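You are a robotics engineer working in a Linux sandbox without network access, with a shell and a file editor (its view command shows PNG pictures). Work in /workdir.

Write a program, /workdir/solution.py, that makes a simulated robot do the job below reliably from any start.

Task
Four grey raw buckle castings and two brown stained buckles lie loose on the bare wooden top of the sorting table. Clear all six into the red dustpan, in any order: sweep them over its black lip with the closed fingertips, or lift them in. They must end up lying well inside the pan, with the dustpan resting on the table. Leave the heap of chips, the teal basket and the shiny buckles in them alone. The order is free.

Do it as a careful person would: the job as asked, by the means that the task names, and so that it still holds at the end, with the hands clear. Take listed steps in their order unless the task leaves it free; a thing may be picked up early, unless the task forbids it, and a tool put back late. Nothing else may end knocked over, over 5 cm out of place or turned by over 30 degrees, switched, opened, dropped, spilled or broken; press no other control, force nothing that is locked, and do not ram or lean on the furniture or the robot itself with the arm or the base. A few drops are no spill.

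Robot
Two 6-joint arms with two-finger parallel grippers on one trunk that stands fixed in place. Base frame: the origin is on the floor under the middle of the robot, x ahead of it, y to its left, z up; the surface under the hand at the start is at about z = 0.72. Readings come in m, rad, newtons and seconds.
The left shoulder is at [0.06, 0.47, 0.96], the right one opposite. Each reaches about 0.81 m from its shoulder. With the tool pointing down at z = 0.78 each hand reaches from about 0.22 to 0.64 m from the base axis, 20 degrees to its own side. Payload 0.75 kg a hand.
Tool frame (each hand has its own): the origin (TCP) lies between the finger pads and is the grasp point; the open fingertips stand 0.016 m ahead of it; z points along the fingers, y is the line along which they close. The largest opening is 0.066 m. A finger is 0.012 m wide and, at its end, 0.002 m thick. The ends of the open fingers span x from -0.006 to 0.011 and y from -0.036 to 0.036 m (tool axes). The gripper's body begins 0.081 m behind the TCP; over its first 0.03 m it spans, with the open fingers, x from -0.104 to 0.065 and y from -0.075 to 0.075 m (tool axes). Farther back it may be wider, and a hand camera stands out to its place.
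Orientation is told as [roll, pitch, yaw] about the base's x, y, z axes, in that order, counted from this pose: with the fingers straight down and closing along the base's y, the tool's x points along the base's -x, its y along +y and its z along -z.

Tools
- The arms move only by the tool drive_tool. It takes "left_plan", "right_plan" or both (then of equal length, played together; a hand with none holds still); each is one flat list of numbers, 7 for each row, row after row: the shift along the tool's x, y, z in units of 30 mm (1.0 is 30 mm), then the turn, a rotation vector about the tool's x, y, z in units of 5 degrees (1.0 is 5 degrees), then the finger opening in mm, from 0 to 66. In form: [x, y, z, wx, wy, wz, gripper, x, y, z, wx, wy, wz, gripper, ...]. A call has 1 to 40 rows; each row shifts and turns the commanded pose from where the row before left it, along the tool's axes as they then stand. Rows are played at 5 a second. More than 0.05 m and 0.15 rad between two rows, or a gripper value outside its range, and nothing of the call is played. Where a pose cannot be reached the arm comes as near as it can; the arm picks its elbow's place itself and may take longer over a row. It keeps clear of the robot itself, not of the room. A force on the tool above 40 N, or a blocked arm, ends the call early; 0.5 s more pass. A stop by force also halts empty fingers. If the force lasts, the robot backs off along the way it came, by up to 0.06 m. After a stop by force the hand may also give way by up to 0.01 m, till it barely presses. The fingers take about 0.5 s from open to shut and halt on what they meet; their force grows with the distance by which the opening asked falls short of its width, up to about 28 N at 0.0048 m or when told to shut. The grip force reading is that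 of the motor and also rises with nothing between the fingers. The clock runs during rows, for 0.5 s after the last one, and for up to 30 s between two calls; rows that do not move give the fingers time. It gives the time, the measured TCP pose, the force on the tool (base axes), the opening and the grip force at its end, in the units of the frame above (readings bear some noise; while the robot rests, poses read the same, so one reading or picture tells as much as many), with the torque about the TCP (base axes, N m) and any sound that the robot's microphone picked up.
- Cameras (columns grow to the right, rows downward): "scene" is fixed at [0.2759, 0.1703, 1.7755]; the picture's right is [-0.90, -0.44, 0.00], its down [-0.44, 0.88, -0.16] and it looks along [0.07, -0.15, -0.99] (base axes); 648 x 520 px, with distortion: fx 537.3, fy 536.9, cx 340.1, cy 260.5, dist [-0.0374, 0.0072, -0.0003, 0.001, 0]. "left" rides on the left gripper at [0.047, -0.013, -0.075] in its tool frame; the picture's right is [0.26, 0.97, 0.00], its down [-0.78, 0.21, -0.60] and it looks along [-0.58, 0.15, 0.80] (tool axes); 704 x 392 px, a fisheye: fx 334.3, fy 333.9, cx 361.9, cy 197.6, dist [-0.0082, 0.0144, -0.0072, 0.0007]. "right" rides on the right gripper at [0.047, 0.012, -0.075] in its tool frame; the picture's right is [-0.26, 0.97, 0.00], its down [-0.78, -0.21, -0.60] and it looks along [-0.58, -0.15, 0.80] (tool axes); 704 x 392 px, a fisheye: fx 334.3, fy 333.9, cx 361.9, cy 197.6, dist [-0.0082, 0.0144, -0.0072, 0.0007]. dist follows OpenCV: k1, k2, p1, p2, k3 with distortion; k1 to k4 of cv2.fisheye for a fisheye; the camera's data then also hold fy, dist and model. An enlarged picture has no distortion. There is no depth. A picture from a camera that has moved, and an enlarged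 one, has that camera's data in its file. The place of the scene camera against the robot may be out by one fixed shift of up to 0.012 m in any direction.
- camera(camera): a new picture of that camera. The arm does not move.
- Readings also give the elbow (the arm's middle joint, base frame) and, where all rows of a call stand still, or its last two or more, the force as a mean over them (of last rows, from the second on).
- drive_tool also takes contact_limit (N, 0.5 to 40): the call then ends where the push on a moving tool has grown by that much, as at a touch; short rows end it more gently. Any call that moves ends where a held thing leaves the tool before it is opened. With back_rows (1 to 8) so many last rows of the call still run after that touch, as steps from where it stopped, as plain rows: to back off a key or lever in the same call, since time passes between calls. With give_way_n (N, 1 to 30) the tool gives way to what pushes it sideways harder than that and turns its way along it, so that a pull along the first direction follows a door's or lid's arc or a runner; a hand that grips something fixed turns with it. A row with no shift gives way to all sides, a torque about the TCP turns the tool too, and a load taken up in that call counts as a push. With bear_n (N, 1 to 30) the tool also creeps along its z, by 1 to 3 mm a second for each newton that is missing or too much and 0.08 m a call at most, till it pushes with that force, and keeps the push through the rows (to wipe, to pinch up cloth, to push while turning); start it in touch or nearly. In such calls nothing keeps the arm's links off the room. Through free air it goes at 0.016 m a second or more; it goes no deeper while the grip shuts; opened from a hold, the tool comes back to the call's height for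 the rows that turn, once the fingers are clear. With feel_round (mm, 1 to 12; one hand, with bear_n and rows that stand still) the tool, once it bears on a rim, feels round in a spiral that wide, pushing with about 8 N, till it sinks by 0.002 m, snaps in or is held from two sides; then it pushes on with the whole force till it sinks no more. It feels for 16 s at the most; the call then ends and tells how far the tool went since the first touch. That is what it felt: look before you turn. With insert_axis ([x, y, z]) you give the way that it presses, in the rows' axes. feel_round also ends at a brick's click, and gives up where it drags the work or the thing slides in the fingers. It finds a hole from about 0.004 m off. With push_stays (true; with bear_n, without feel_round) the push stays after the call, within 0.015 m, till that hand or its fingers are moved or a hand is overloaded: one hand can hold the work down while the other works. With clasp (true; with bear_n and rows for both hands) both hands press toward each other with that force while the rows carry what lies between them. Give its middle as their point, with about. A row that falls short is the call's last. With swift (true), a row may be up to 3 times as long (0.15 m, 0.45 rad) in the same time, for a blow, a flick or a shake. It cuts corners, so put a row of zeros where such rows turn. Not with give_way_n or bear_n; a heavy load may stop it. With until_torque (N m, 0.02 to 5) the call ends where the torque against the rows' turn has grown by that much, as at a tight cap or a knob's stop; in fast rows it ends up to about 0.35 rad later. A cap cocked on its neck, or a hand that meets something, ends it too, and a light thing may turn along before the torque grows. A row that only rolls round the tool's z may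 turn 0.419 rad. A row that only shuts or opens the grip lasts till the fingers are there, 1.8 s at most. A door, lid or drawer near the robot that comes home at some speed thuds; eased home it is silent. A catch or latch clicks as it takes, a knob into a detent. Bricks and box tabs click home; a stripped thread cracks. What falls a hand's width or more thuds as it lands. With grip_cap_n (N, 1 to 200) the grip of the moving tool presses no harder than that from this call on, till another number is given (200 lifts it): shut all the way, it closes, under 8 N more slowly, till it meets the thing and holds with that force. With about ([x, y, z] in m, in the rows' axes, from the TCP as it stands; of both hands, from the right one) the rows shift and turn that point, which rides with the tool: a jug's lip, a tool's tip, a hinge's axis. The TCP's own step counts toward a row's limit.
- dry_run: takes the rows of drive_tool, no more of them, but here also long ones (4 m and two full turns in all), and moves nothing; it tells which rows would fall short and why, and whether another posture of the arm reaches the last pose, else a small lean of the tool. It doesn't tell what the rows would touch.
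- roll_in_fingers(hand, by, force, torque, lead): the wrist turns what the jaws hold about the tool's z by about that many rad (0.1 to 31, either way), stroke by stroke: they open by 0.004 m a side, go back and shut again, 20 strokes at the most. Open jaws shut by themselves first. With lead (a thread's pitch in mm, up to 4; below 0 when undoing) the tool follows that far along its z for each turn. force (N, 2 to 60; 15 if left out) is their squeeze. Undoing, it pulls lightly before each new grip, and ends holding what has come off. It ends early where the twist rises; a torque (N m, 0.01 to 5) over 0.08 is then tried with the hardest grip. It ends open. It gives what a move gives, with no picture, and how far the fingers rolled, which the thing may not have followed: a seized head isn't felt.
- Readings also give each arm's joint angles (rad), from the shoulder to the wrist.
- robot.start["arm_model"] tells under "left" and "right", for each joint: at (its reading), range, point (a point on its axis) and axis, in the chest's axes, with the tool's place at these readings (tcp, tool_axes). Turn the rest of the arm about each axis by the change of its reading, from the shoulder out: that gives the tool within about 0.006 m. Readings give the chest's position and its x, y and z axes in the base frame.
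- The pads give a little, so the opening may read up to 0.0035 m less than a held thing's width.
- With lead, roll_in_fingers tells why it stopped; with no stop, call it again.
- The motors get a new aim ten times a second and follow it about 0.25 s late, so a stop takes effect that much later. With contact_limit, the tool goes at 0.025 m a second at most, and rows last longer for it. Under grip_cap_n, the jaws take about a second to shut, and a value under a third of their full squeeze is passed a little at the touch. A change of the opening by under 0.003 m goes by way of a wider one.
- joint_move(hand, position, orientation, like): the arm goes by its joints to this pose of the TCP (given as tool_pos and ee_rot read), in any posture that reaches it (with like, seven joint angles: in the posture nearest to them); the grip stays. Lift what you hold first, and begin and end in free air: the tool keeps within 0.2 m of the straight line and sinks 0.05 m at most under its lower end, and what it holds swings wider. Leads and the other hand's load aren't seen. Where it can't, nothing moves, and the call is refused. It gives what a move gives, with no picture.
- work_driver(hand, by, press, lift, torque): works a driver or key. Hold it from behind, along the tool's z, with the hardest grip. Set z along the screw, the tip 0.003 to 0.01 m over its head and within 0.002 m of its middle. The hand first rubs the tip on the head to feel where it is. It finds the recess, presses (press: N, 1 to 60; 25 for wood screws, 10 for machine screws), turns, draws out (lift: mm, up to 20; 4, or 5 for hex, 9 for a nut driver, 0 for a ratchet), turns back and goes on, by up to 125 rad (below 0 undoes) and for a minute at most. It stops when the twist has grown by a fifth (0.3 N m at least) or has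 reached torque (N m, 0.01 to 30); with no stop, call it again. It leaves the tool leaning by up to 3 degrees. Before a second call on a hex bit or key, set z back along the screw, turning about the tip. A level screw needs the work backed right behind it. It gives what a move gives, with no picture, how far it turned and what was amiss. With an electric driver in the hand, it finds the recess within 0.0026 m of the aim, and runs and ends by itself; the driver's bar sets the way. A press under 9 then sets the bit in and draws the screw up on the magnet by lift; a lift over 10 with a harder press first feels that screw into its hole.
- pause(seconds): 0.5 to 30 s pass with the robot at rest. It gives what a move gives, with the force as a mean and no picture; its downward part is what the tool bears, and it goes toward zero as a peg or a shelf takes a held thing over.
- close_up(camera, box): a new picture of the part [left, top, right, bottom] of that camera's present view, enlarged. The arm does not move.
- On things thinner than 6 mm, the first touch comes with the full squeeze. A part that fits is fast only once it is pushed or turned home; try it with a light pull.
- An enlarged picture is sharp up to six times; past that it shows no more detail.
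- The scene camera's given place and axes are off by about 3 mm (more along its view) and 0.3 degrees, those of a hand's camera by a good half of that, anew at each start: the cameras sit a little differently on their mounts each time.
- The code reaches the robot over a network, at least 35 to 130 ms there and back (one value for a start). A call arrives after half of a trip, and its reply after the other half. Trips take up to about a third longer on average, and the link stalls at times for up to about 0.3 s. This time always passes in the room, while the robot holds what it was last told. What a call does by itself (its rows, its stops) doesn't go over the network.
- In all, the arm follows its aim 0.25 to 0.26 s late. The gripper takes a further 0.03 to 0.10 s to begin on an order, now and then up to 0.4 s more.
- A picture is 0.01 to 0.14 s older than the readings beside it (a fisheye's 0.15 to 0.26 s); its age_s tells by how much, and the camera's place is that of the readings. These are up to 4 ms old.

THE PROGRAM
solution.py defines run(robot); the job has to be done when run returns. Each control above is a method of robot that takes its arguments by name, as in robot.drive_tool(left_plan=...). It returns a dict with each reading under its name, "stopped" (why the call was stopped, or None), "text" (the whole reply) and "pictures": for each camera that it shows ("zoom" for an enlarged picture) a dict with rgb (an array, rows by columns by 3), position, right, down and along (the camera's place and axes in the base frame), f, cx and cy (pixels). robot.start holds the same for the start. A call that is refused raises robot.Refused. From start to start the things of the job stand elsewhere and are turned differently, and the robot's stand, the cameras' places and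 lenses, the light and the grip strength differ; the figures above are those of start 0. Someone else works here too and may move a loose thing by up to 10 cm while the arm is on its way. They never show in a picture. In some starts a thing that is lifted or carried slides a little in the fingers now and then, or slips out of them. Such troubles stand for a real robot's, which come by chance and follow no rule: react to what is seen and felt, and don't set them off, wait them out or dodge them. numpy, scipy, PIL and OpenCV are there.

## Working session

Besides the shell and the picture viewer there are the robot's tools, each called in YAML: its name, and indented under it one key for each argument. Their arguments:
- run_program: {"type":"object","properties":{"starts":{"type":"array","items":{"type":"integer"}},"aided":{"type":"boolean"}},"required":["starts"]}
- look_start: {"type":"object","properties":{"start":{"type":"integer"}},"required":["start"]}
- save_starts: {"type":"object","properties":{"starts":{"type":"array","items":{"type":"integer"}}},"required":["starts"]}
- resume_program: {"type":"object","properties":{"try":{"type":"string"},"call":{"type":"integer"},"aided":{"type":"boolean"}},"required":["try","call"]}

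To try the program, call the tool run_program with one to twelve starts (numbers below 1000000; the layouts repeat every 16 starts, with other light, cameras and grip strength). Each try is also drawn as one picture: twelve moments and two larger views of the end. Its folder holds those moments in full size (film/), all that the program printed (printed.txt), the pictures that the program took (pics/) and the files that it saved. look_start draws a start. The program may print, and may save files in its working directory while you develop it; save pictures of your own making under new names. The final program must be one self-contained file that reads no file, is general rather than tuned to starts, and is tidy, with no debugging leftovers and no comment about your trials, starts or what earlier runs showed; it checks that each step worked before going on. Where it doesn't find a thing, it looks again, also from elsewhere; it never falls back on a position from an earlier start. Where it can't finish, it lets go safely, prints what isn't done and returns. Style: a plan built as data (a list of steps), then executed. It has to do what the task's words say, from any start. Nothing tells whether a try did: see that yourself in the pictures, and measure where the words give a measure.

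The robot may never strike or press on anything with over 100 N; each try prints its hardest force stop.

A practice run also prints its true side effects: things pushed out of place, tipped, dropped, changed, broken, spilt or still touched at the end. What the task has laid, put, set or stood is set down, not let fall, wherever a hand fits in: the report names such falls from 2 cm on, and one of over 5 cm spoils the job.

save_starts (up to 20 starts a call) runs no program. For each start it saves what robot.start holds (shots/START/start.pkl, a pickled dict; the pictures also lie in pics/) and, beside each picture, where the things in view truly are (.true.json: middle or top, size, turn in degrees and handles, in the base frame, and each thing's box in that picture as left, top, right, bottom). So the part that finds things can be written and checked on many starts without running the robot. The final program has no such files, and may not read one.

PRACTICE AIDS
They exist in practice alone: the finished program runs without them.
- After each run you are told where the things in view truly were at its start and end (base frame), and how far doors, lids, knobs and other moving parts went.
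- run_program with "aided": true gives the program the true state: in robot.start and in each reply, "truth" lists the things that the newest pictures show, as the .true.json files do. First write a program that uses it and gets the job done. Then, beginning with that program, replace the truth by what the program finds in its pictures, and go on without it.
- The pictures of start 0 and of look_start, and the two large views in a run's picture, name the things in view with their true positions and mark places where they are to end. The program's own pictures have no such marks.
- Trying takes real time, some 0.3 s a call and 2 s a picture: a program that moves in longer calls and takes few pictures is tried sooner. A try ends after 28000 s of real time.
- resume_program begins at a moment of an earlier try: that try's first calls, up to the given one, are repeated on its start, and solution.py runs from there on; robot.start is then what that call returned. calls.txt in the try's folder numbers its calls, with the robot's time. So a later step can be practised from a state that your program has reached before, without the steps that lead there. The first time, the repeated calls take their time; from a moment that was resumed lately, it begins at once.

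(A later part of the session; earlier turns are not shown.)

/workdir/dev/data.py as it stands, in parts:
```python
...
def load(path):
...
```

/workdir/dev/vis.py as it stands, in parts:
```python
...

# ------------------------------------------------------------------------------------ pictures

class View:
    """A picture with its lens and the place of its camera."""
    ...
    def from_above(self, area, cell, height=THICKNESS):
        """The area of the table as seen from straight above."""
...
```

View /workdir/runs/008_start40/film.png

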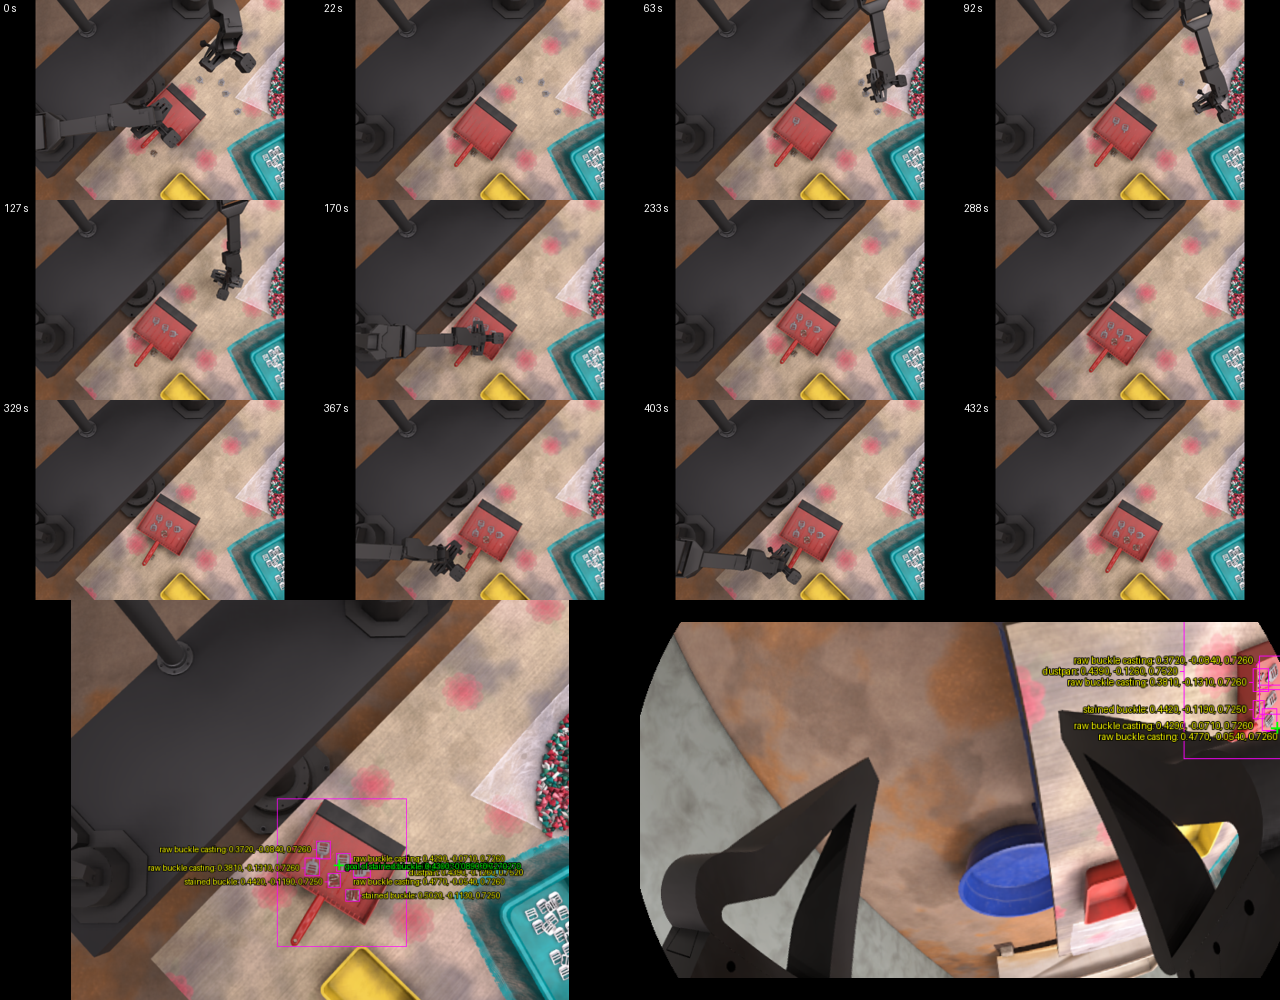

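```bash
cd /workdir && grep -n -E "^(--|!!|   pan|   pieces)" runs/008_start40/trace.txt | cut -c1-200 | tail -n +171; echo; grep -n -E "make_room|^!!|   pan" runs/007_start15/trace.txt | cut -c1-160; ls runs/007_start15; grep -l make_room runs/*/trace.txt
```

```text
408:-- park 
410:   pan [ 0.4427 -0.1202] 102.9
411:   pieces 431.3 -60.1 -140d s=0.83; 447.2 -111.7 52d s=0.82; 478.7 -48.5 -47d s=0.82; 374.7 -73.8 -144d s=0.82; 388.5 -127.7 34d s=0.81; 415.9 -250.0 97d s=0.59
412:-- approach  [ 0.4159 -0.25  ] hd 7 ln 0 op 0.052 cost -0.16
417:   pieces 410.3 -254.0 96d s=0.76
418:   pan [ 0.4372 -0.1242] 102.9
419:-- straddle 
422:   pieces 411.0 -252.1 96d s=0.82
429:   pieces 409.9 -252.9 96d s=0.81
430:-- pinch  [ 0.4099 -0.2529] hd 6 ln 0 op 0.052 cost -0.16
431:   pan [ 0.4372 -0.1242] 102.9
433:-- carry 
438:-- set_down 
443:-- release 
447:-- park 
449:   pan [ 0.4371 -0.1251] 102.7
450:   pieces 501.3 -111.4 128d s=0.85; 425.7 -64.9 -140d s=0.83; 441.5 -116.5 52d s=0.82; 369.0 -78.4 -145d s=0.82; 474.0 -54.2 -48d s=0.81; 382.2 -132.6 32d s=0.80

5:   pan [ 0.3898 -0.0585] 89.6
13:   pan [ 0.4547 -0.1124] 91.9
14:!! approach: the pan is in the way
22:   pan [ 0.4548 -0.1124] 91.8
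30:   pan [ 0.4505 -0.1164] 91.8
43:   pan [ 0.4505 -0.1164] 91.8
56:   pan [ 0.4507 -0.1165] 92.0
64:   pan [ 0.4528 -0.1182] 92.0
76:   pan [ 0.4528 -0.1182] 92.0
78:!! pinch: the fingers did not close on the piece's sides
91:   pan [ 0.4537 -0.1223] 91.2
99:   pan [ 0.4499 -0.1206] 91.2
112:   pan [ 0.4499 -0.1206] 91.2
132:   pan [ 0.4531 -0.1231] 91.2
145:   pan [ 0.4531 -0.1231] 91.2
167:   pan [ 0.4531 -0.1231] 91.2
180:   pan [ 0.4531 -0.1231] 91.2
204:   pan [ 0.4564 -0.1157] 91.2
218:   pan [ 0.4564 -0.1157] 91.2
230:   pan [ 0.4565 -0.1155] 91.3
238:   pan [ 0.4548 -0.1159] 91.3
252:   pan [ 0.4548 -0.1159] 91.3
264:   pan [ 0.4548 -0.1161] 91.2
272:   pan [ 0.454  -0.1153] 91.2
284:   pan [ 0.454  -0.1153] 91.2
306:   pan [ 0.4541 -0.122 ] 91.2
318:   pan [ 0.4541 -0.122 ] 91.2
322:!! carry: stopped in row 2 (left hand): the held thing left the tool; the commanded pose is now the measured one
325:!! put_back: stopped in row 1 (left hand): the held thing left the tool; the commanded pose is now the measured one
334:   pan [ 0.4568 -0.1245] 90.7
342:   pan [ 0.4589 -0.1194] 90.7
355:   pan [ 0.4589 -0.1194] 90.7
377:   pan [ 0.457  -0.1247] 90.7
389:   pan [ 0.457  -0.1247] 90.7
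407:-- make_room (array([0.0303, 0.0175]),)
408:   pan [ 0.457  -0.1247] 90.7
422:   pan [ 0.4836 -0.1103] 93.0
430:   pan [ 0.4835 -0.1042] 93.0
443:   pan [ 0.4835 -0.1042] 93.0
459:   pan [ 0.484  -0.1042] 93.0
calls.txt
film
film.png
pics
printed.txt
solution.py
trace.txt
runs/006_start10/trace.txt
runs/006_start11/trace.txt
runs/006_start12/trace.txt
runs/006_start13/trace.txt
runs/006_start8/trace.txt
runs/007_start15/trace.txt
runs/007_start16/trace.txt
runs/007_start17/trace.txt
runs/007_start19/trace.txt
runs/008_start40/trace.txt
```

```bash
cd /workdir && sed -n 196,208p runs/008_start40/trace.txt; sed -n 277,306p runs/008_start40/trace.txt; sed -n 335,347p runs/008_start40/trace.txt; ls shots/0 shots/0/pics; python3 -c "
import json,glob
f=sorted(glob.glob('shots/0/**/*scene*.true.json',recursive=True))[0]
d=json.load(open(f))
for t in (d if isinstance(d,list) else d.get('things',d)): print(t)
"
```

```text
-- make_room (array([0.   , 0.035]),)
   pan [ 0.4006 -0.142 ] 95.6
 177.4 r tip 454.1 -128.6 h 118.5 hd 41 ln 0.5 roll 0.2 lag -1.7 1.4 3.5 F [-12.2, -10.4, 0.0] op 24.4 
 178.6 r tip 456.9 -126.4 h 86.8 hd 41 ln 0.8 roll 0.3 lag 1.1 3.5 6.8 F [0.2, 0.9, 4.7] op 2.6 
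 180.3 r tip 456.3 -129.6 h 18.3 hd 41 ln 0.2 roll -0.1 lag 3.6 3.1 6.3 F [3.7, 1.9, 5.0] op 0.0 
 181.0 r tip 455.8 -129.6 h 15.1 hd 41 ln 0.1 roll -0.1 lag 3.1 3.1 6.1 F [0.6, 1.3, 5.3] op 0.0 
 181.8 r tip 455.9 -129.8 h 12.3 hd 41 ln 0.2 roll -0.1 lag 3.2 2.9 6.3 F [0.6, 0.5, 3.9] op 0.0 
 182.5 r tip 455.2 -130.5 h 8.1 hd 41 ln -0.1 roll -0.1 lag 2.5 2.2 5.1 F [-3.8, -2.9, 4.7] op 0.0 
 183.2 r tip 455.1 -130.8 h 4.8 hd 41 ln -0.2 roll -0.1 lag 2.4 2.0 4.8 F [-5.0, -4.6, 6.1] op 0.0 
 184.0 r tip 455.0 -130.7 h 3.1 hd 41 ln -0.1 roll -0.1 lag 2.3 2.0 6.1 F [-5.6, -4.1, 7.0] op 0.0 
 184.7 r tip 455.8 -130.1 h 2.9 hd 41 ln 0.1 roll -0.1 lag 3.1 2.6 8.9 F [-7.6, -6.2, 11.6] op 0.0 
 186.3 r tip 458.7 -99.0 h 3.1 hd 40 ln 0.1 roll -0.1 lag 6.0 -1.3 9.1 F [-14.8, -17.0, 8.9] op 0.0 
-- park 
-- make_room (array([ 0.  , -0.07]),)
   pan [ 0.4121 -0.1119] 98.2
 273.5 r tip 463.8 -133.9 h 124.3 hd 40 ln 1.0 roll -0.3 lag -3.0 -36.6 9.3 F [-14.9, -12.4, -1.1] op 18.8 
 274.6 r tip 468.1 -129.2 h 93.3 hd 40 ln 1.4 roll -0.2 lag 1.2 -32.0 13.3 F [4.0, 2.8, 6.3] op 0.2 
 276.6 r tip 466.2 -101.0 h 14.1 hd 42 ln -0.8 roll -0.1 lag 2.6 -0.7 2.1 F [-15.4, -15.2, 4.7] op 0.2 
 277.3 r tip 466.8 -99.8 h 11.4 hd 42 ln -0.8 roll -0.1 lag 3.2 0.5 2.4 F [-15.5, -16.3, 5.4] op 0.2 
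 278.0 r tip 466.8 -100.0 h 8.5 hd 42 ln -0.8 roll -0.1 lag 3.2 0.3 2.5 F [-16.2, -15.9, 5.6] op 0.2 
 278.8 r tip 466.7 -99.9 h 5.4 hd 42 ln -0.9 roll -0.0 lag 3.2 0.4 2.4 F [-15.4, -15.9, 5.4] op 0.2 
 279.5 r tip 467.0 -99.6 h 3.3 hd 42 ln -0.7 roll -0.0 lag 3.4 0.7 3.3 F [-15.0, -15.1, 7.0] op 0.2 
 280.3 r tip 468.3 -98.1 h 3.1 hd 42 ln -0.5 roll -0.0 lag 4.7 2.1 6.1 F [-15.7, -15.6, 5.5] op 0.2 
 281.0 r tip 469.0 -97.0 h 3.1 hd 42 ln -0.2 roll -0.1 lag 5.3 3.2 9.1 F [-16.7, -16.1, 9.8] op 0.2 
 283.3 r tip 467.2 -156.3 h 3.3 hd 42 ln 0.8 roll 0.2 lag 3.4 13.6 9.3 F [12.2, 14.1, 9.3] op 0.2 
-- park 
 285.3 r tip 457.1 -171.1 h 108.6 hd 42 ln -2.7 roll 0.2 lag -6.0 -0.5 -19.5 F [-1.8, -0.8, -8.7] op 0.2 
 288.4 r tip 225.6 -625.9 h 267.4 hd -2 ln 0.9 roll 1.4 lag -24.7 13.7 -12.6 F [-5.8, 6.8, -6.8] op 66.2 
   pan [ 0.4072 -0.1749] 96.5
   pieces 402.0 -114.0 -147d s=0.83; 450.3 -107.4 -54d s=0.82; 344.4 -121.5 -150d s=0.81; 412.7 -166.9 46d s=0.80; 352.2 -176.8 27d s=0.79; 449.5 -229.9 96d s=0.54
-- make_room (array([0.  , 0.07]),)
   pan [ 0.4072 -0.1749] 96.5
 296.5 r tip 461.0 -160.6 h 117.4 hd 35 ln 2.9 roll -0.1 lag -1.2 1.4 2.4 F [-11.9, -8.8, 0.1] op 12.7 
 297.7 r tip 464.0 -157.4 h 86.6 hd 35 ln 3.5 roll -0.0 lag 1.6 4.5 6.6 F [3.2, 2.2, 5.0] op 0.0 
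 299.4 r tip 461.7 -161.6 h 15.9 hd 37 ln 1.7 roll 0.2 lag 2.9 3.0 3.9 F [-3.2, -1.7, 4.8] op 0.0 
 300.1 r tip 461.6 -161.4 h 13.0 hd 37 ln 1.8 roll 0.2 lag 2.7 3.1 4.0 F [-1.5, -0.5, 4.7] op 0.0 
 300.9 r tip 461.4 -161.7 h 10.0 hd 37 ln 1.7 roll 0.2 lag 2.6 2.9 4.0 F [-2.3, -0.2, 4.8] op 0.0 
 301.6 r tip 460.9 -162.6 h 5.9 hd 37 ln 1.5 roll 0.2 lag 2.1 2.0 2.8 F [-7.7, -3.8, 5.4] op 0.0 
 302.4 r tip 460.9 -162.4 h 3.5 hd 37 ln 1.5 roll 0.2 lag 2.1 2.2 3.4 F [-7.6, -6.0, 7.2] op 0.0 
 303.1 r tip 461.4 -161.8 h 3.3 hd 37 ln 1.7 roll 0.2 lag 2.6 2.8 6.3 F [-10.9, -7.5, 10.1] op 0.0 
 303.8 r tip 462.3 -161.2 h 3.4 hd 37 ln 2.0 roll 0.2 lag 3.4 3.3 9.4 F [-12.0, -10.4, 14.2] op 0.0 
 306.3 r tip 470.6 -94.6 h 3.3 hd 37 ln 2.2 roll -0.0 lag 11.6 -0.1 9.3 F [-15.9, -16.7, 8.7] op 0.0 
-- park 
-- make_room (array([ 0.0303, -0.0175]),)
   pan [ 0.4171 -0.1123] 101.6
 332.5 r tip 474.9 -96.7 h 117.7 hd 40 ln 1.0 roll -0.2 lag 4.1 -2.1 2.7 F [-15.7, -15.9, -0.7] op 18.7 
 333.7 r tip 477.4 -93.4 h 85.5 hd 40 ln 1.0 roll -0.2 lag 6.6 1.1 5.5 F [-1.1, -2.6, 4.5] op 0.1 
 335.4 r tip 471.3 -95.6 h 16.4 hd 41 ln -0.0 roll -0.0 lag 3.6 1.8 4.4 F [-10.4, -11.8, 4.2] op 0.1 
 336.2 r tip 470.5 -96.0 h 13.1 hd 41 ln -0.4 roll -0.0 lag 2.9 1.5 4.1 F [-8.2, -6.7, 4.8] op 0.1 
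 336.9 r tip 470.5 -95.9 h 10.6 hd 41 ln -0.3 roll -0.0 lag 2.8 1.6 4.6 F [-7.1, -7.3, 5.0] op 0.1 
 337.6 r tip 470.2 -95.9 h 7.3 hd 41 ln -0.3 roll -0.0 lag 2.5 1.6 4.3 F [-8.0, -7.3, 4.6] op 0.1 
 338.4 r tip 469.6 -96.1 h 3.2 hd 41 ln -0.5 roll -0.0 lag 2.0 1.4 3.2 F [-14.7, -14.2, 5.2] op 0.1 
 339.1 r tip 470.4 -95.2 h 3.1 hd 41 ln -0.3 roll -0.0 lag 2.7 2.3 6.1 F [-10.4, -10.6, 8.1] op 0.1 
 339.9 r tip 471.2 -94.7 h 3.1 hd 42 ln -0.0 roll -0.0 lag 3.5 2.7 9.1 F [-15.0, -14.3, 11.2] op 0.1 
 341.4 r tip 498.1 -107.1 h 3.1 hd 42 ln 0.6 roll -0.0 lag 0.0 7.7 9.1 F [-20.6, -14.1, 9.7] op 0.1 
-- park 
shots/0:
pics
start.pkl

shots/0/pics:
000_left.json
000_left.png
000_left.true.json
000_right.json
000_right.png
000_right.true.json
000_scene.json
000_scene.png
000_scene.true.json
{'name': 'raw buckle casting', 'centre': [0.452, 0.216, 0.722], 'size': [0.032, 0.042, 0.004], 'yaw': -165.0, 'tilt': 0, 'foot_top_z': [0.72, 0.724], 'box': [238, 323, 256, 345]}
{'name': 'dustpan', 'centre': [0.38, -0.008, 0.752], 'size': [0.343, 0.245, 0.064], 'yaw': 90.0, 'tilt': 0, 'foot_top_z': [0.72, 0.784], 'handles': [[0.38, -0.127, 0.769]], 'box': [239, 177, 398, 354]}
{'name': 'raw buckle casting', 'centre': [0.499, 0.342, 0.722], 'size': [0.032, 0.042, 0.004], 'yaw': 61.0, 'tilt': 0, 'foot_top_z': [0.72, 0.724], 'box': [184, 369, 203, 392]}
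{'name': 'raw buckle casting', 'centre': [0.596, 0.158, 0.722], 'size': [0.032, 0.042, 0.004], 'yaw': -80.0, 'tilt': 0, 'foot_top_z': [0.72, 0.724], 'box': [187, 267, 209, 285]}
{'name': 'raw buckle casting', 'centre': [0.636, 0.265, 0.722], 'size': [0.032, 0.042, 0.004], 'yaw': -53.0, 'tilt': 0, 'foot_top_z': [0.72, 0.724], 'box': [143, 305, 165, 322]}
{'name': 'stained buckle', 'centre': [0.44, -0.16, 0.722], 'size': [0.028, 0.033, 0.004], 'yaw': 90.0, 'tilt': 0, 'foot_top_z': [0.72, 0.724], 'box': [330, 163, 343, 179]}
{'name': 'stained buckle', 'centre': [0.32, -0.16, 0.722], 'size': [0.028, 0.033, 0.004], 'yaw': 90.0, 'tilt': 0, 'foot_top_z': [0.72, 0.724], 'box': [383, 188, 399, 205]}
{'name': 'buckle', 'centre': [0.694, 0.551, 0.744], 'size': [0.028, 0.033, 0.004], 'yaw': -135.0, 'tilt': 67, 'foot_top_z': [0.727, 0.761]}
```

```bash
cd /workdir && cat dev/data.py && cat > dev/t_area.py <<'E'
import sys, pickle, numpy as np, cv2
sys.path.insert(0,'dev')
from vis import *
tiles=[]
for s in [0,1,3,6,8,9,12,15]:
    st=pickle.load(open(f'shots/{s}/start.pkl','rb'))
    v=View(st['pictures']['scene'])
    top=v.from_above(np.array([[0.15,-0.5],[0.85,0.6]]),0.002,height=0)
    im=np.ascontiguousarray(top.rgb.astype(np.uint8))
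    for x in np.arange(0.2,0.85,0.1):
        c=int((x-0.15)/0.002); cv2.line(im,(c,0),(c,im.shape[0]),(255,255,0),1); cv2.putText(im,f'{x:.1f}',(c+2,12),0,0.4,(0,0,255),1)
    for y in np.arange(-0.4,0.6,0.2):
        r=int((y+0.5)/0.002); cv2.line(im,(0,r),(im.shape[1],r),(255,255,0),1); cv2.putText(im,f'{y:.1f}',(2,r-2),0,0.4,(0,255,255),1)
    tiles.append(im)
cv2.imwrite('view/area.png',np.vstack([np.hstack(tiles[:4]),np.hstack(tiles[4:])])[...,::-1])
E
python3 dev/t_area.py; for s in 14 16 18; do echo == $s; cat runs/007_start$s/printed.txt; done
```

```text
import pickle, glob, numpy as np, cv2
def load(path):
    L = pickle.load(open(path + '/log.pkl', 'rb')); last = None; picks = []; scenes = {'scene': [], 'end': []}
    for tag, k, a, b, r in L:
        if 'left_tool_pos' in r: last = r
        if not r.get('pictures'): continue
        p = list(r['pictures'].values())[0]
        if k == 'scene': scenes[tag.replace('zoom', '')].append((p, r.get('truth'))); continue
        if tag == 'A': picks.append({'side': k})
        picks[-1][tag] = dict(pic=p, pos=np.array(last[k + '_tool_pos']), rpy=np.array(last[k + '_ee_rot']), op=last[k + '_opening'], truth=r.get('truth'))
    return picks, scenes
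== 14
drop at [0.001 0.039]
carry: dropped on purpose
drop at [-0.029 -0.059]
carry: dropped on purpose
drop at [ 0.195 -0.002]
carry: dropped on purpose
pinch: the fingers did not close on the piece's sides
pinch: the fingers did not close on the piece's sides
carry: stopped in row 2 (left hand): the held thing left the tool; the commanded pose is now the measured one
Done: all six pieces lie well inside the dustpan.
== 16
drop at [-0.022  0.039]
carry: dropped on purpose
drop at [-0.033 -0.03 ]
carry: dropped on purpose
straddle: the piece is no longer where it was seen
drop at [ 0.194 -0.014]
carry: dropped on purpose
pinch: the fingers did not close on the piece's sides
pinch: the fingers did not close on the piece's sides
Done: all six pieces lie well inside the dustpan.
== 18
drop at [-0.002  0.075]
carry: dropped on purpose
drop at [-0.036 -0.073]
carry: dropped on purpose
drop at [ 0.153 -0.024]
carry: dropped on purpose
carry: stopped in row 6 (left hand): the held thing left the tool; the commanded pose is now the measured one
Done: all six pieces lie well inside the dustpan.
```

View /workdir/view/area.png

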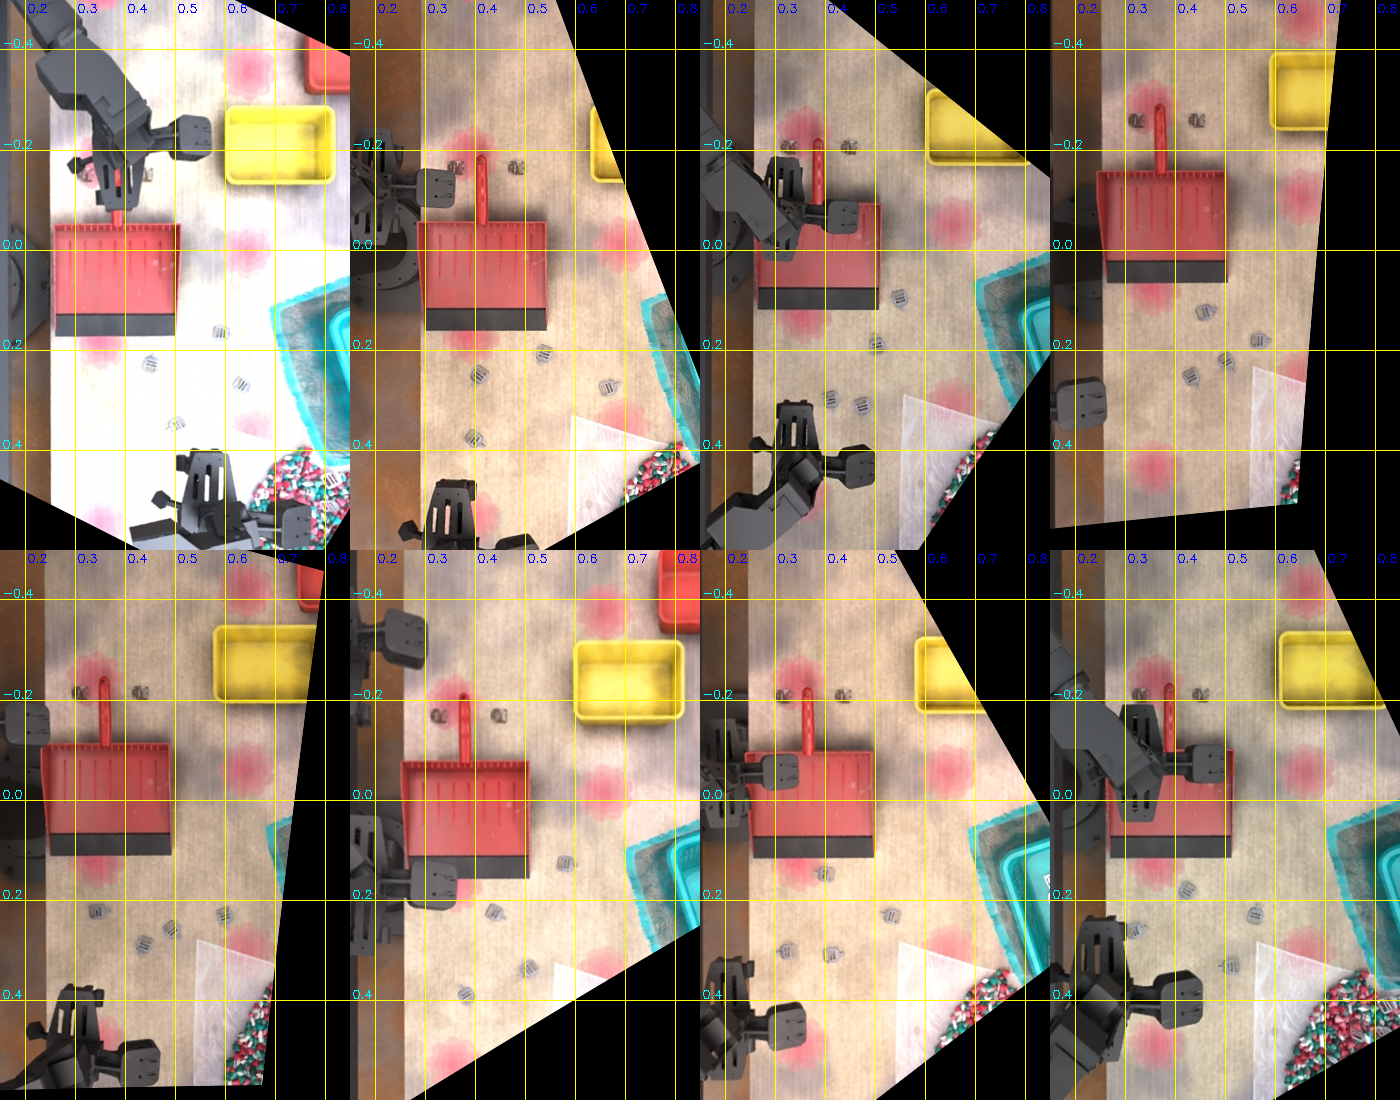

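```bash
cd /workdir && for s in 14 16 19; do echo == $s; n=$(grep -n '^!! pinch' runs/007_start$s/trace.txt | head -1 | cut -d: -f1); [ -n "$n" ] && sed -n "$((n-24)),$((n+70))p" runs/007_start$s/trace.txt | grep -E "^(-- approach|-- pinch|!!|   pan|-- carry|-- strad)|op [0-9.]+ *$" | grep -v -E " h (1[0-9][0-9]|2[0-9][0-9]|[3-9][0-9])\." | cut -c1-150 | head -48; done
```

```text
== 14
   pan [ 0.3771 -0.0134] 89.6
-- approach  [0.3803 0.1443] hd -47 ln 0 op 0.052 cost -0.20
   pan [ 0.3783 -0.0146] 89.6
-- straddle 
 220.3 l tip 384.3 139.8 h 25.8 hd -43 ln 0.5 roll 0.1 lag 0.3 -4.9 5.8 F [-0.1, -0.1, 5.3] op 52.4 
 221.4 l tip 382.1 141.5 h 16.5 hd -43 ln 0.5 roll -0.0 lag 0.5 -6.9 6.5 F [0.5, -1.4, 5.1] op 52.4 
 222.2 l tip 379.9 145.4 h 7.5 hd -43 ln -0.6 roll -0.0 lag -1.4 -5.3 4.5 F [-7.7, 7.0, 5.7] op 52.4 
 223.1 l tip 380.2 145.1 h 7.1 hd -43 ln -0.6 roll 0.0 lag -1.1 -5.6 7.1 F [-10.2, 9.7, 10.3] op 52.4 
 223.9 l tip 380.3 145.1 h 7.2 hd -43 ln -0.6 roll 0.0 lag -1.0 -5.6 0.6 F [-5.8, 5.8, 2.7] op 52.4 
-- pinch  [0.3827 0.143 ] hd -42 ln 0 op 0.052 cost -0.20
   pan [ 0.3783 -0.0146] 89.6
 228.5 l tip 380.8 146.1 h 7.3 hd -43 ln -0.9 roll -0.1 lag -0.4 -4.6 0.7 F [-3.9, 3.8, 1.4] op 0.1 
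!! pinch: the fingers did not close on the piece's sides
 230.5 l tip 381.0 146.0 h 7.3 hd -43 ln -0.9 roll -0.1 lag -0.2 -4.7 0.7 F [-2.8, 3.3, 2.8] op 0.1 
   pan [ 0.3788 -0.0142] 89.7
-- approach  [0.3932 0.1564] hd -43 ln 0 op 0.052 cost -0.20
   pan [ 0.3782 -0.0137] 89.7
-- straddle 
 251.2 l tip 394.0 155.2 h 23.2 hd -39 ln 0.5 roll 0.0 lag -2.3 -1.6 3.2 F [-5.6, 5.2, 6.2] op 53.0 
 252.3 l tip 393.2 157.5 h 13.0 hd -39 ln -0.2 roll 0.1 lag -2.5 -1.5 3.0 F [-7.5, 6.2, 5.2] op 52.2 
 253.1 l tip 394.9 157.1 h 5.5 hd -39 ln -0.2 roll 0.1 lag -1.1 -1.8 2.5 F [-9.8, 8.1, 7.0] op 51.9 
 253.9 l tip 395.6 157.0 h 4.9 hd -39 ln 0.0 roll 0.1 lag -0.5 -1.9 4.9 F [-10.0, 8.4, 10.3] op 52.2 
 254.8 l tip 397.0 155.2 h 4.9 hd -39 ln 0.4 roll -0.1 lag 0.9 -3.6 7.9 F [-11.2, 8.6, 13.3] op 52.2 
 255.6 l tip 396.8 155.4 h 5.1 hd -39 ln 0.3 roll -0.1 lag 0.7 -3.4 -1.3 F [2.7, -1.4, -0.4] op 52.2 
-- pinch  [0.3944 0.157 ] hd -38 ln 0 op 0.052 cost -0.20
   pan [ 0.3782 -0.0137] 89.7
 262.0 l tip 395.1 155.5 h 5.6 hd -39 ln 0.1 roll -0.2 lag -0.9 -3.3 -0.8 F [1.2, -2.2, 1.1] op 19.8 
!! pinch: the fingers did not close on the piece's sides
 264.0 l tip 395.1 155.4 h 5.8 hd -39 ln 0.1 roll -0.2 lag -0.9 -3.4 -0.6 F [5.1, -6.5, 1.7] op 18.9 
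 265.1 l tip 395.2 155.8 h 5.8 hd -39 ln 0.1 roll -0.2 lag -0.8 -3.0 -0.6 F [5.2, -5.2, -0.9] op 28.9 
   pan [ 0.3799 -0.0156] 89.4
-- approach  [0.6053 0.2425] hd -3 ln 8 op 0.052 cost -0.03
   pan [ 0.378  -0.0154] 89.4
-- straddle 
 285.9 l tip 605.0 242.8 h 19.2 hd -1 ln 8.4 roll -0.1 lag 3.2 -2.7 -0.8 F [6.8, -3.1, 2.5] op 53.3 
 288.0 l tip 604.3 243.4 h 11.9 hd -3 ln 8.3 roll 0.0 lag 3.7 -3.4 1.9 F [-0.8, -0.2, 4.7] op 53.3 
 288.9 l tip 601.9 245.4 h 4.0 hd -3 ln 7.5 roll 0.0 lag 2.1 -2.1 1.0 F [-13.1, 5.4, 4.8] op 51.9 
 289.7 l tip 601.8 245.2 h 1.9 hd -3 ln 7.5 roll 0.0 lag 2.0 -2.3 1.9 F [-9.3, 4.1, 5.4] op 51.9 
 290.5 l tip 602.0 245.2 h 1.6 hd -3 ln 7.6 roll -0.0 lag 2.2 -2.3 4.6 F [-25.4, 9.9, 9.9] op 52.2 
 291.4 l tip 602.0 245.2 h 1.8 hd -3 ln 7.5 roll -0.1 lag 2.2 -2.3 -1.5 F [-20.0, 8.1, 3.5] op 52.3 
-- pinch  [0.6039 0.2442] hd -2 ln 8 op 0.052 cost -0.03
   pan [ 0.378  -0.0154] 89.4
 294.6 l tip 603.0 246.6 h 1.8 hd -3 ln 7.5 roll -0.0 lag 3.2 -0.9 -1.5 F [4.9, -2.3, 4.2] op 31.0 
-- carry 
 295.6 l tip 594.9 250.2 h 6.4 hd -3 ln 5.2 roll 0.8 lag -4.3 2.4 -27.6 F [-0.1, 0.1, -8.8] op 31.0 
 296.5 l tip 595.3 249.3 h 19.1 hd -3 ln 5.2 roll 0.8 lag -3.9 1.5 -27.5 F [-1.1, 1.1, -9.4] op 31.0 
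 298.7 l tip 436.2 183.2 h 16.5 hd -48 ln -1.9 roll 0.3 lag 0.4 2.3 -17.6 F [14.4, -11.1, -8.3] op 31.0 
 300.5 l tip 437.5 48.9 h 29.8 hd -49 ln 0.0 roll 0.8 lag 2.7 2.3 -4.2 F [-15.9, 18.1, 3.3] op 31.0 
== 16
   pan [ 0.3746 -0.0092] 89.5
-- approach  [0.3913 0.1459] hd -46 ln 0 op 0.052 cost -0.20
   pan [ 0.3754 -0.0121] 89.5
-- straddle 
 148.7 l tip 391.6 143.3 h 22.6 hd -41 ln -0.1 roll 0.3 lag -0.7 0.6 2.6 F [-9.1, 10.1, 6.1] op 52.0 
 149.8 l tip 391.7 141.0 h 13.2 hd -41 ln -0.3 roll -0.1 lag -1.7 -1.0 3.2 F [-11.1, 10.6, 5.4] op 52.0 
 150.7 l tip 395.9 140.5 h 8.5 hd -41 ln 0.5 roll -0.2 lag 1.2 -2.8 5.5 F [-5.1, 3.2, 6.6] op 52.0 
 151.7 l tip 396.4 139.9 h 8.2 hd -42 ln 0.7 roll -0.3 lag 1.7 -3.3 8.2 F [-1.6, 1.7, 9.7] op 52.0 
 152.5 l tip 397.1 139.1 h 8.3 hd -42 ln 1.0 roll -0.2 lag 2.3 -4.1 11.3 F [-4.5, 3.9, 12.7] op 52.0 
 153.3 l tip 396.6 139.5 h 8.3 hd -42 ln 0.8 roll -0.2 lag 1.9 -3.7 2.5 F [-0.4, -1.2, 1.4] op 51.8 
-- pinch  [0.3936 0.1417] hd -41 ln 0 op 0.052 cost -0.20
   pan [ 0.3754 -0.0121] 89.5
 157.8 l tip 395.5 141.2 h 8.3 hd -41 ln 0.4 roll -0.0 lag 0.8 -2.1 2.5 F [1.9, -3.7, 3.8] op 0.1 
!! pinch: the fingers did not close on the piece's sides
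 159.8 l tip 395.3 141.5 h 8.0 hd -41 ln 0.3 roll -0.0 lag 0.7 -1.9 2.2 F [1.4, -1.6, 3.5] op 0.1 
   pan [ 0.3773 -0.0115] 89.1
-- approach  [0.4006 0.1567] hd -42 ln 0 op 0.052 cost -0.20
   pan [ 0.3772 -0.0104] 89.1
-- straddle 
 179.5 l tip 401.9 156.4 h 24.8 hd -40 ln 0.4 roll 0.3 lag -0.2 -0.3 4.8 F [-5.3, 4.8, 6.0] op 52.4 
 180.5 l tip 400.9 157.4 h 15.0 hd -40 ln 0.0 roll -0.1 lag 0.3 -0.1 5.0 F [-6.7, 4.5, 6.0] op 52.4 
 181.3 l tip 400.5 157.6 h 7.2 hd -40 ln 0.0 roll -0.1 lag 0.4 0.4 4.2 F [-5.6, 5.4, 5.4] op 52.4 
 182.2 l tip 400.9 157.1 h 6.0 hd -40 ln 0.1 roll -0.1 lag 0.7 0.0 6.0 F [-8.1, 8.0, 9.0] op 52.5 
 182.9 l tip 401.3 156.7 h 5.9 hd -40 ln 0.3 roll -0.1 lag 1.1 -0.4 8.9 F [-9.8, 9.8, 11.6] op 52.5 
 183.7 l tip 401.2 156.7 h 5.9 hd -40 ln 0.2 roll -0.1 lag 1.0 -0.4 1.1 F [-3.5, 4.5, 2.4] op 52.5 
-- pinch  [0.401  0.1567] hd -39 ln 0 op 0.052 cost -0.20
   pan [ 0.3772 -0.0104] 89.1
 187.6 l tip 399.8 157.9 h 6.2 hd -40 ln -0.4 roll -0.2 lag -0.2 0.7 1.4 F [-3.0, 2.7, 2.3] op 0.0 
!! pinch: the fingers did not close on the piece's sides
 189.6 l tip 399.9 157.9 h 6.1 hd -40 ln -0.4 roll -0.2 lag -0.1 0.7 1.3 F [-1.9, 3.0, 2.3] op 0.0 
   pan [ 0.3771 -0.0113] 89.0
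-- approach  [0.5935 0.156 ] hd 10 ln 20 op 0.052 cost 0.22
   pan [ 0.3782 -0.0125] 89.0
-- straddle 
 209.6 l tip 588.5 155.5 h 22.4 hd 11 ln 19.9 roll 0.6 lag -0.2 -1.2 2.4 F [-19.5, 12.8, 5.1] op 51.6 
 210.8 l tip 596.5 153.2 h 13.9 hd 11 ln 19.9 roll -0.2 lag 1.0 -2.2 3.9 F [-21.2, 15.0, 4.8] op 51.6 
 211.7 l tip 597.2 154.0 h 10.0 hd 12 ln 20.3 roll -0.3 lag 2.8 -2.6 7.0 F [2.3, -0.6, 4.9] op 51.6 
 212.4 l tip 596.8 154.3 h 5.9 hd 12 ln 20.1 roll -0.2 lag 2.4 -2.3 5.9 F [-2.9, 2.7, 4.6] op 51.6 
 213.2 l tip 596.3 154.4 h 4.7 hd 12 ln 20.1 roll -0.1 lag 1.9 -2.2 7.7 F [-11.1, 8.8, 9.0] op 52.1 
 214.0 l tip 596.5 154.2 h 4.6 hd 12 ln 20.3 roll -0.2 lag 2.1 -2.4 10.6 F [-13.6, 7.6, 11.7] op 52.4 
 214.8 l tip 596.4 154.3 h 4.6 hd 12 ln 20.3 roll -0.1 lag 2.0 -2.3 2.7 F [-5.7, 4.2, 5.4] op 52.2 
-- pinch  [0.5968 0.1547] hd 11 ln 20 op 0.052 cost 0.22
   pan [ 0.3782 -0.0125] 89.0
 217.7 l tip 596.3 154.9 h 4.6 hd 12 ln 20.3 roll 0.1 lag 1.9 -1.8 2.7 F [5.5, -5.2, 4.3] op 31.1 
 218.5 l tip 592.4 157.6 h 4.6 hd 12 ln 19.1 roll 0.9 lag -1.6 0.8 -16.3 F [16.3, -12.1, -5.3] op 31.1 
 219.9 l tip 534.9 181.7 h 4.9 hd 12 ln 18.7 roll 1.3 lag -2.5 4.3 -16.0 F [18.3, -13.4, -8.9] op 31.1 
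 221.2 l tip 534.3 182.0 h 4.8 hd 12 ln 19.1 roll 1.4 lag -3.2 4.5 -16.1 F [16.4, -11.3, -8.7] op 41.5 
-- approach  [0.6345 0.2598] hd 37 ln 20 op 0.052 cost 0.25
== 19
```

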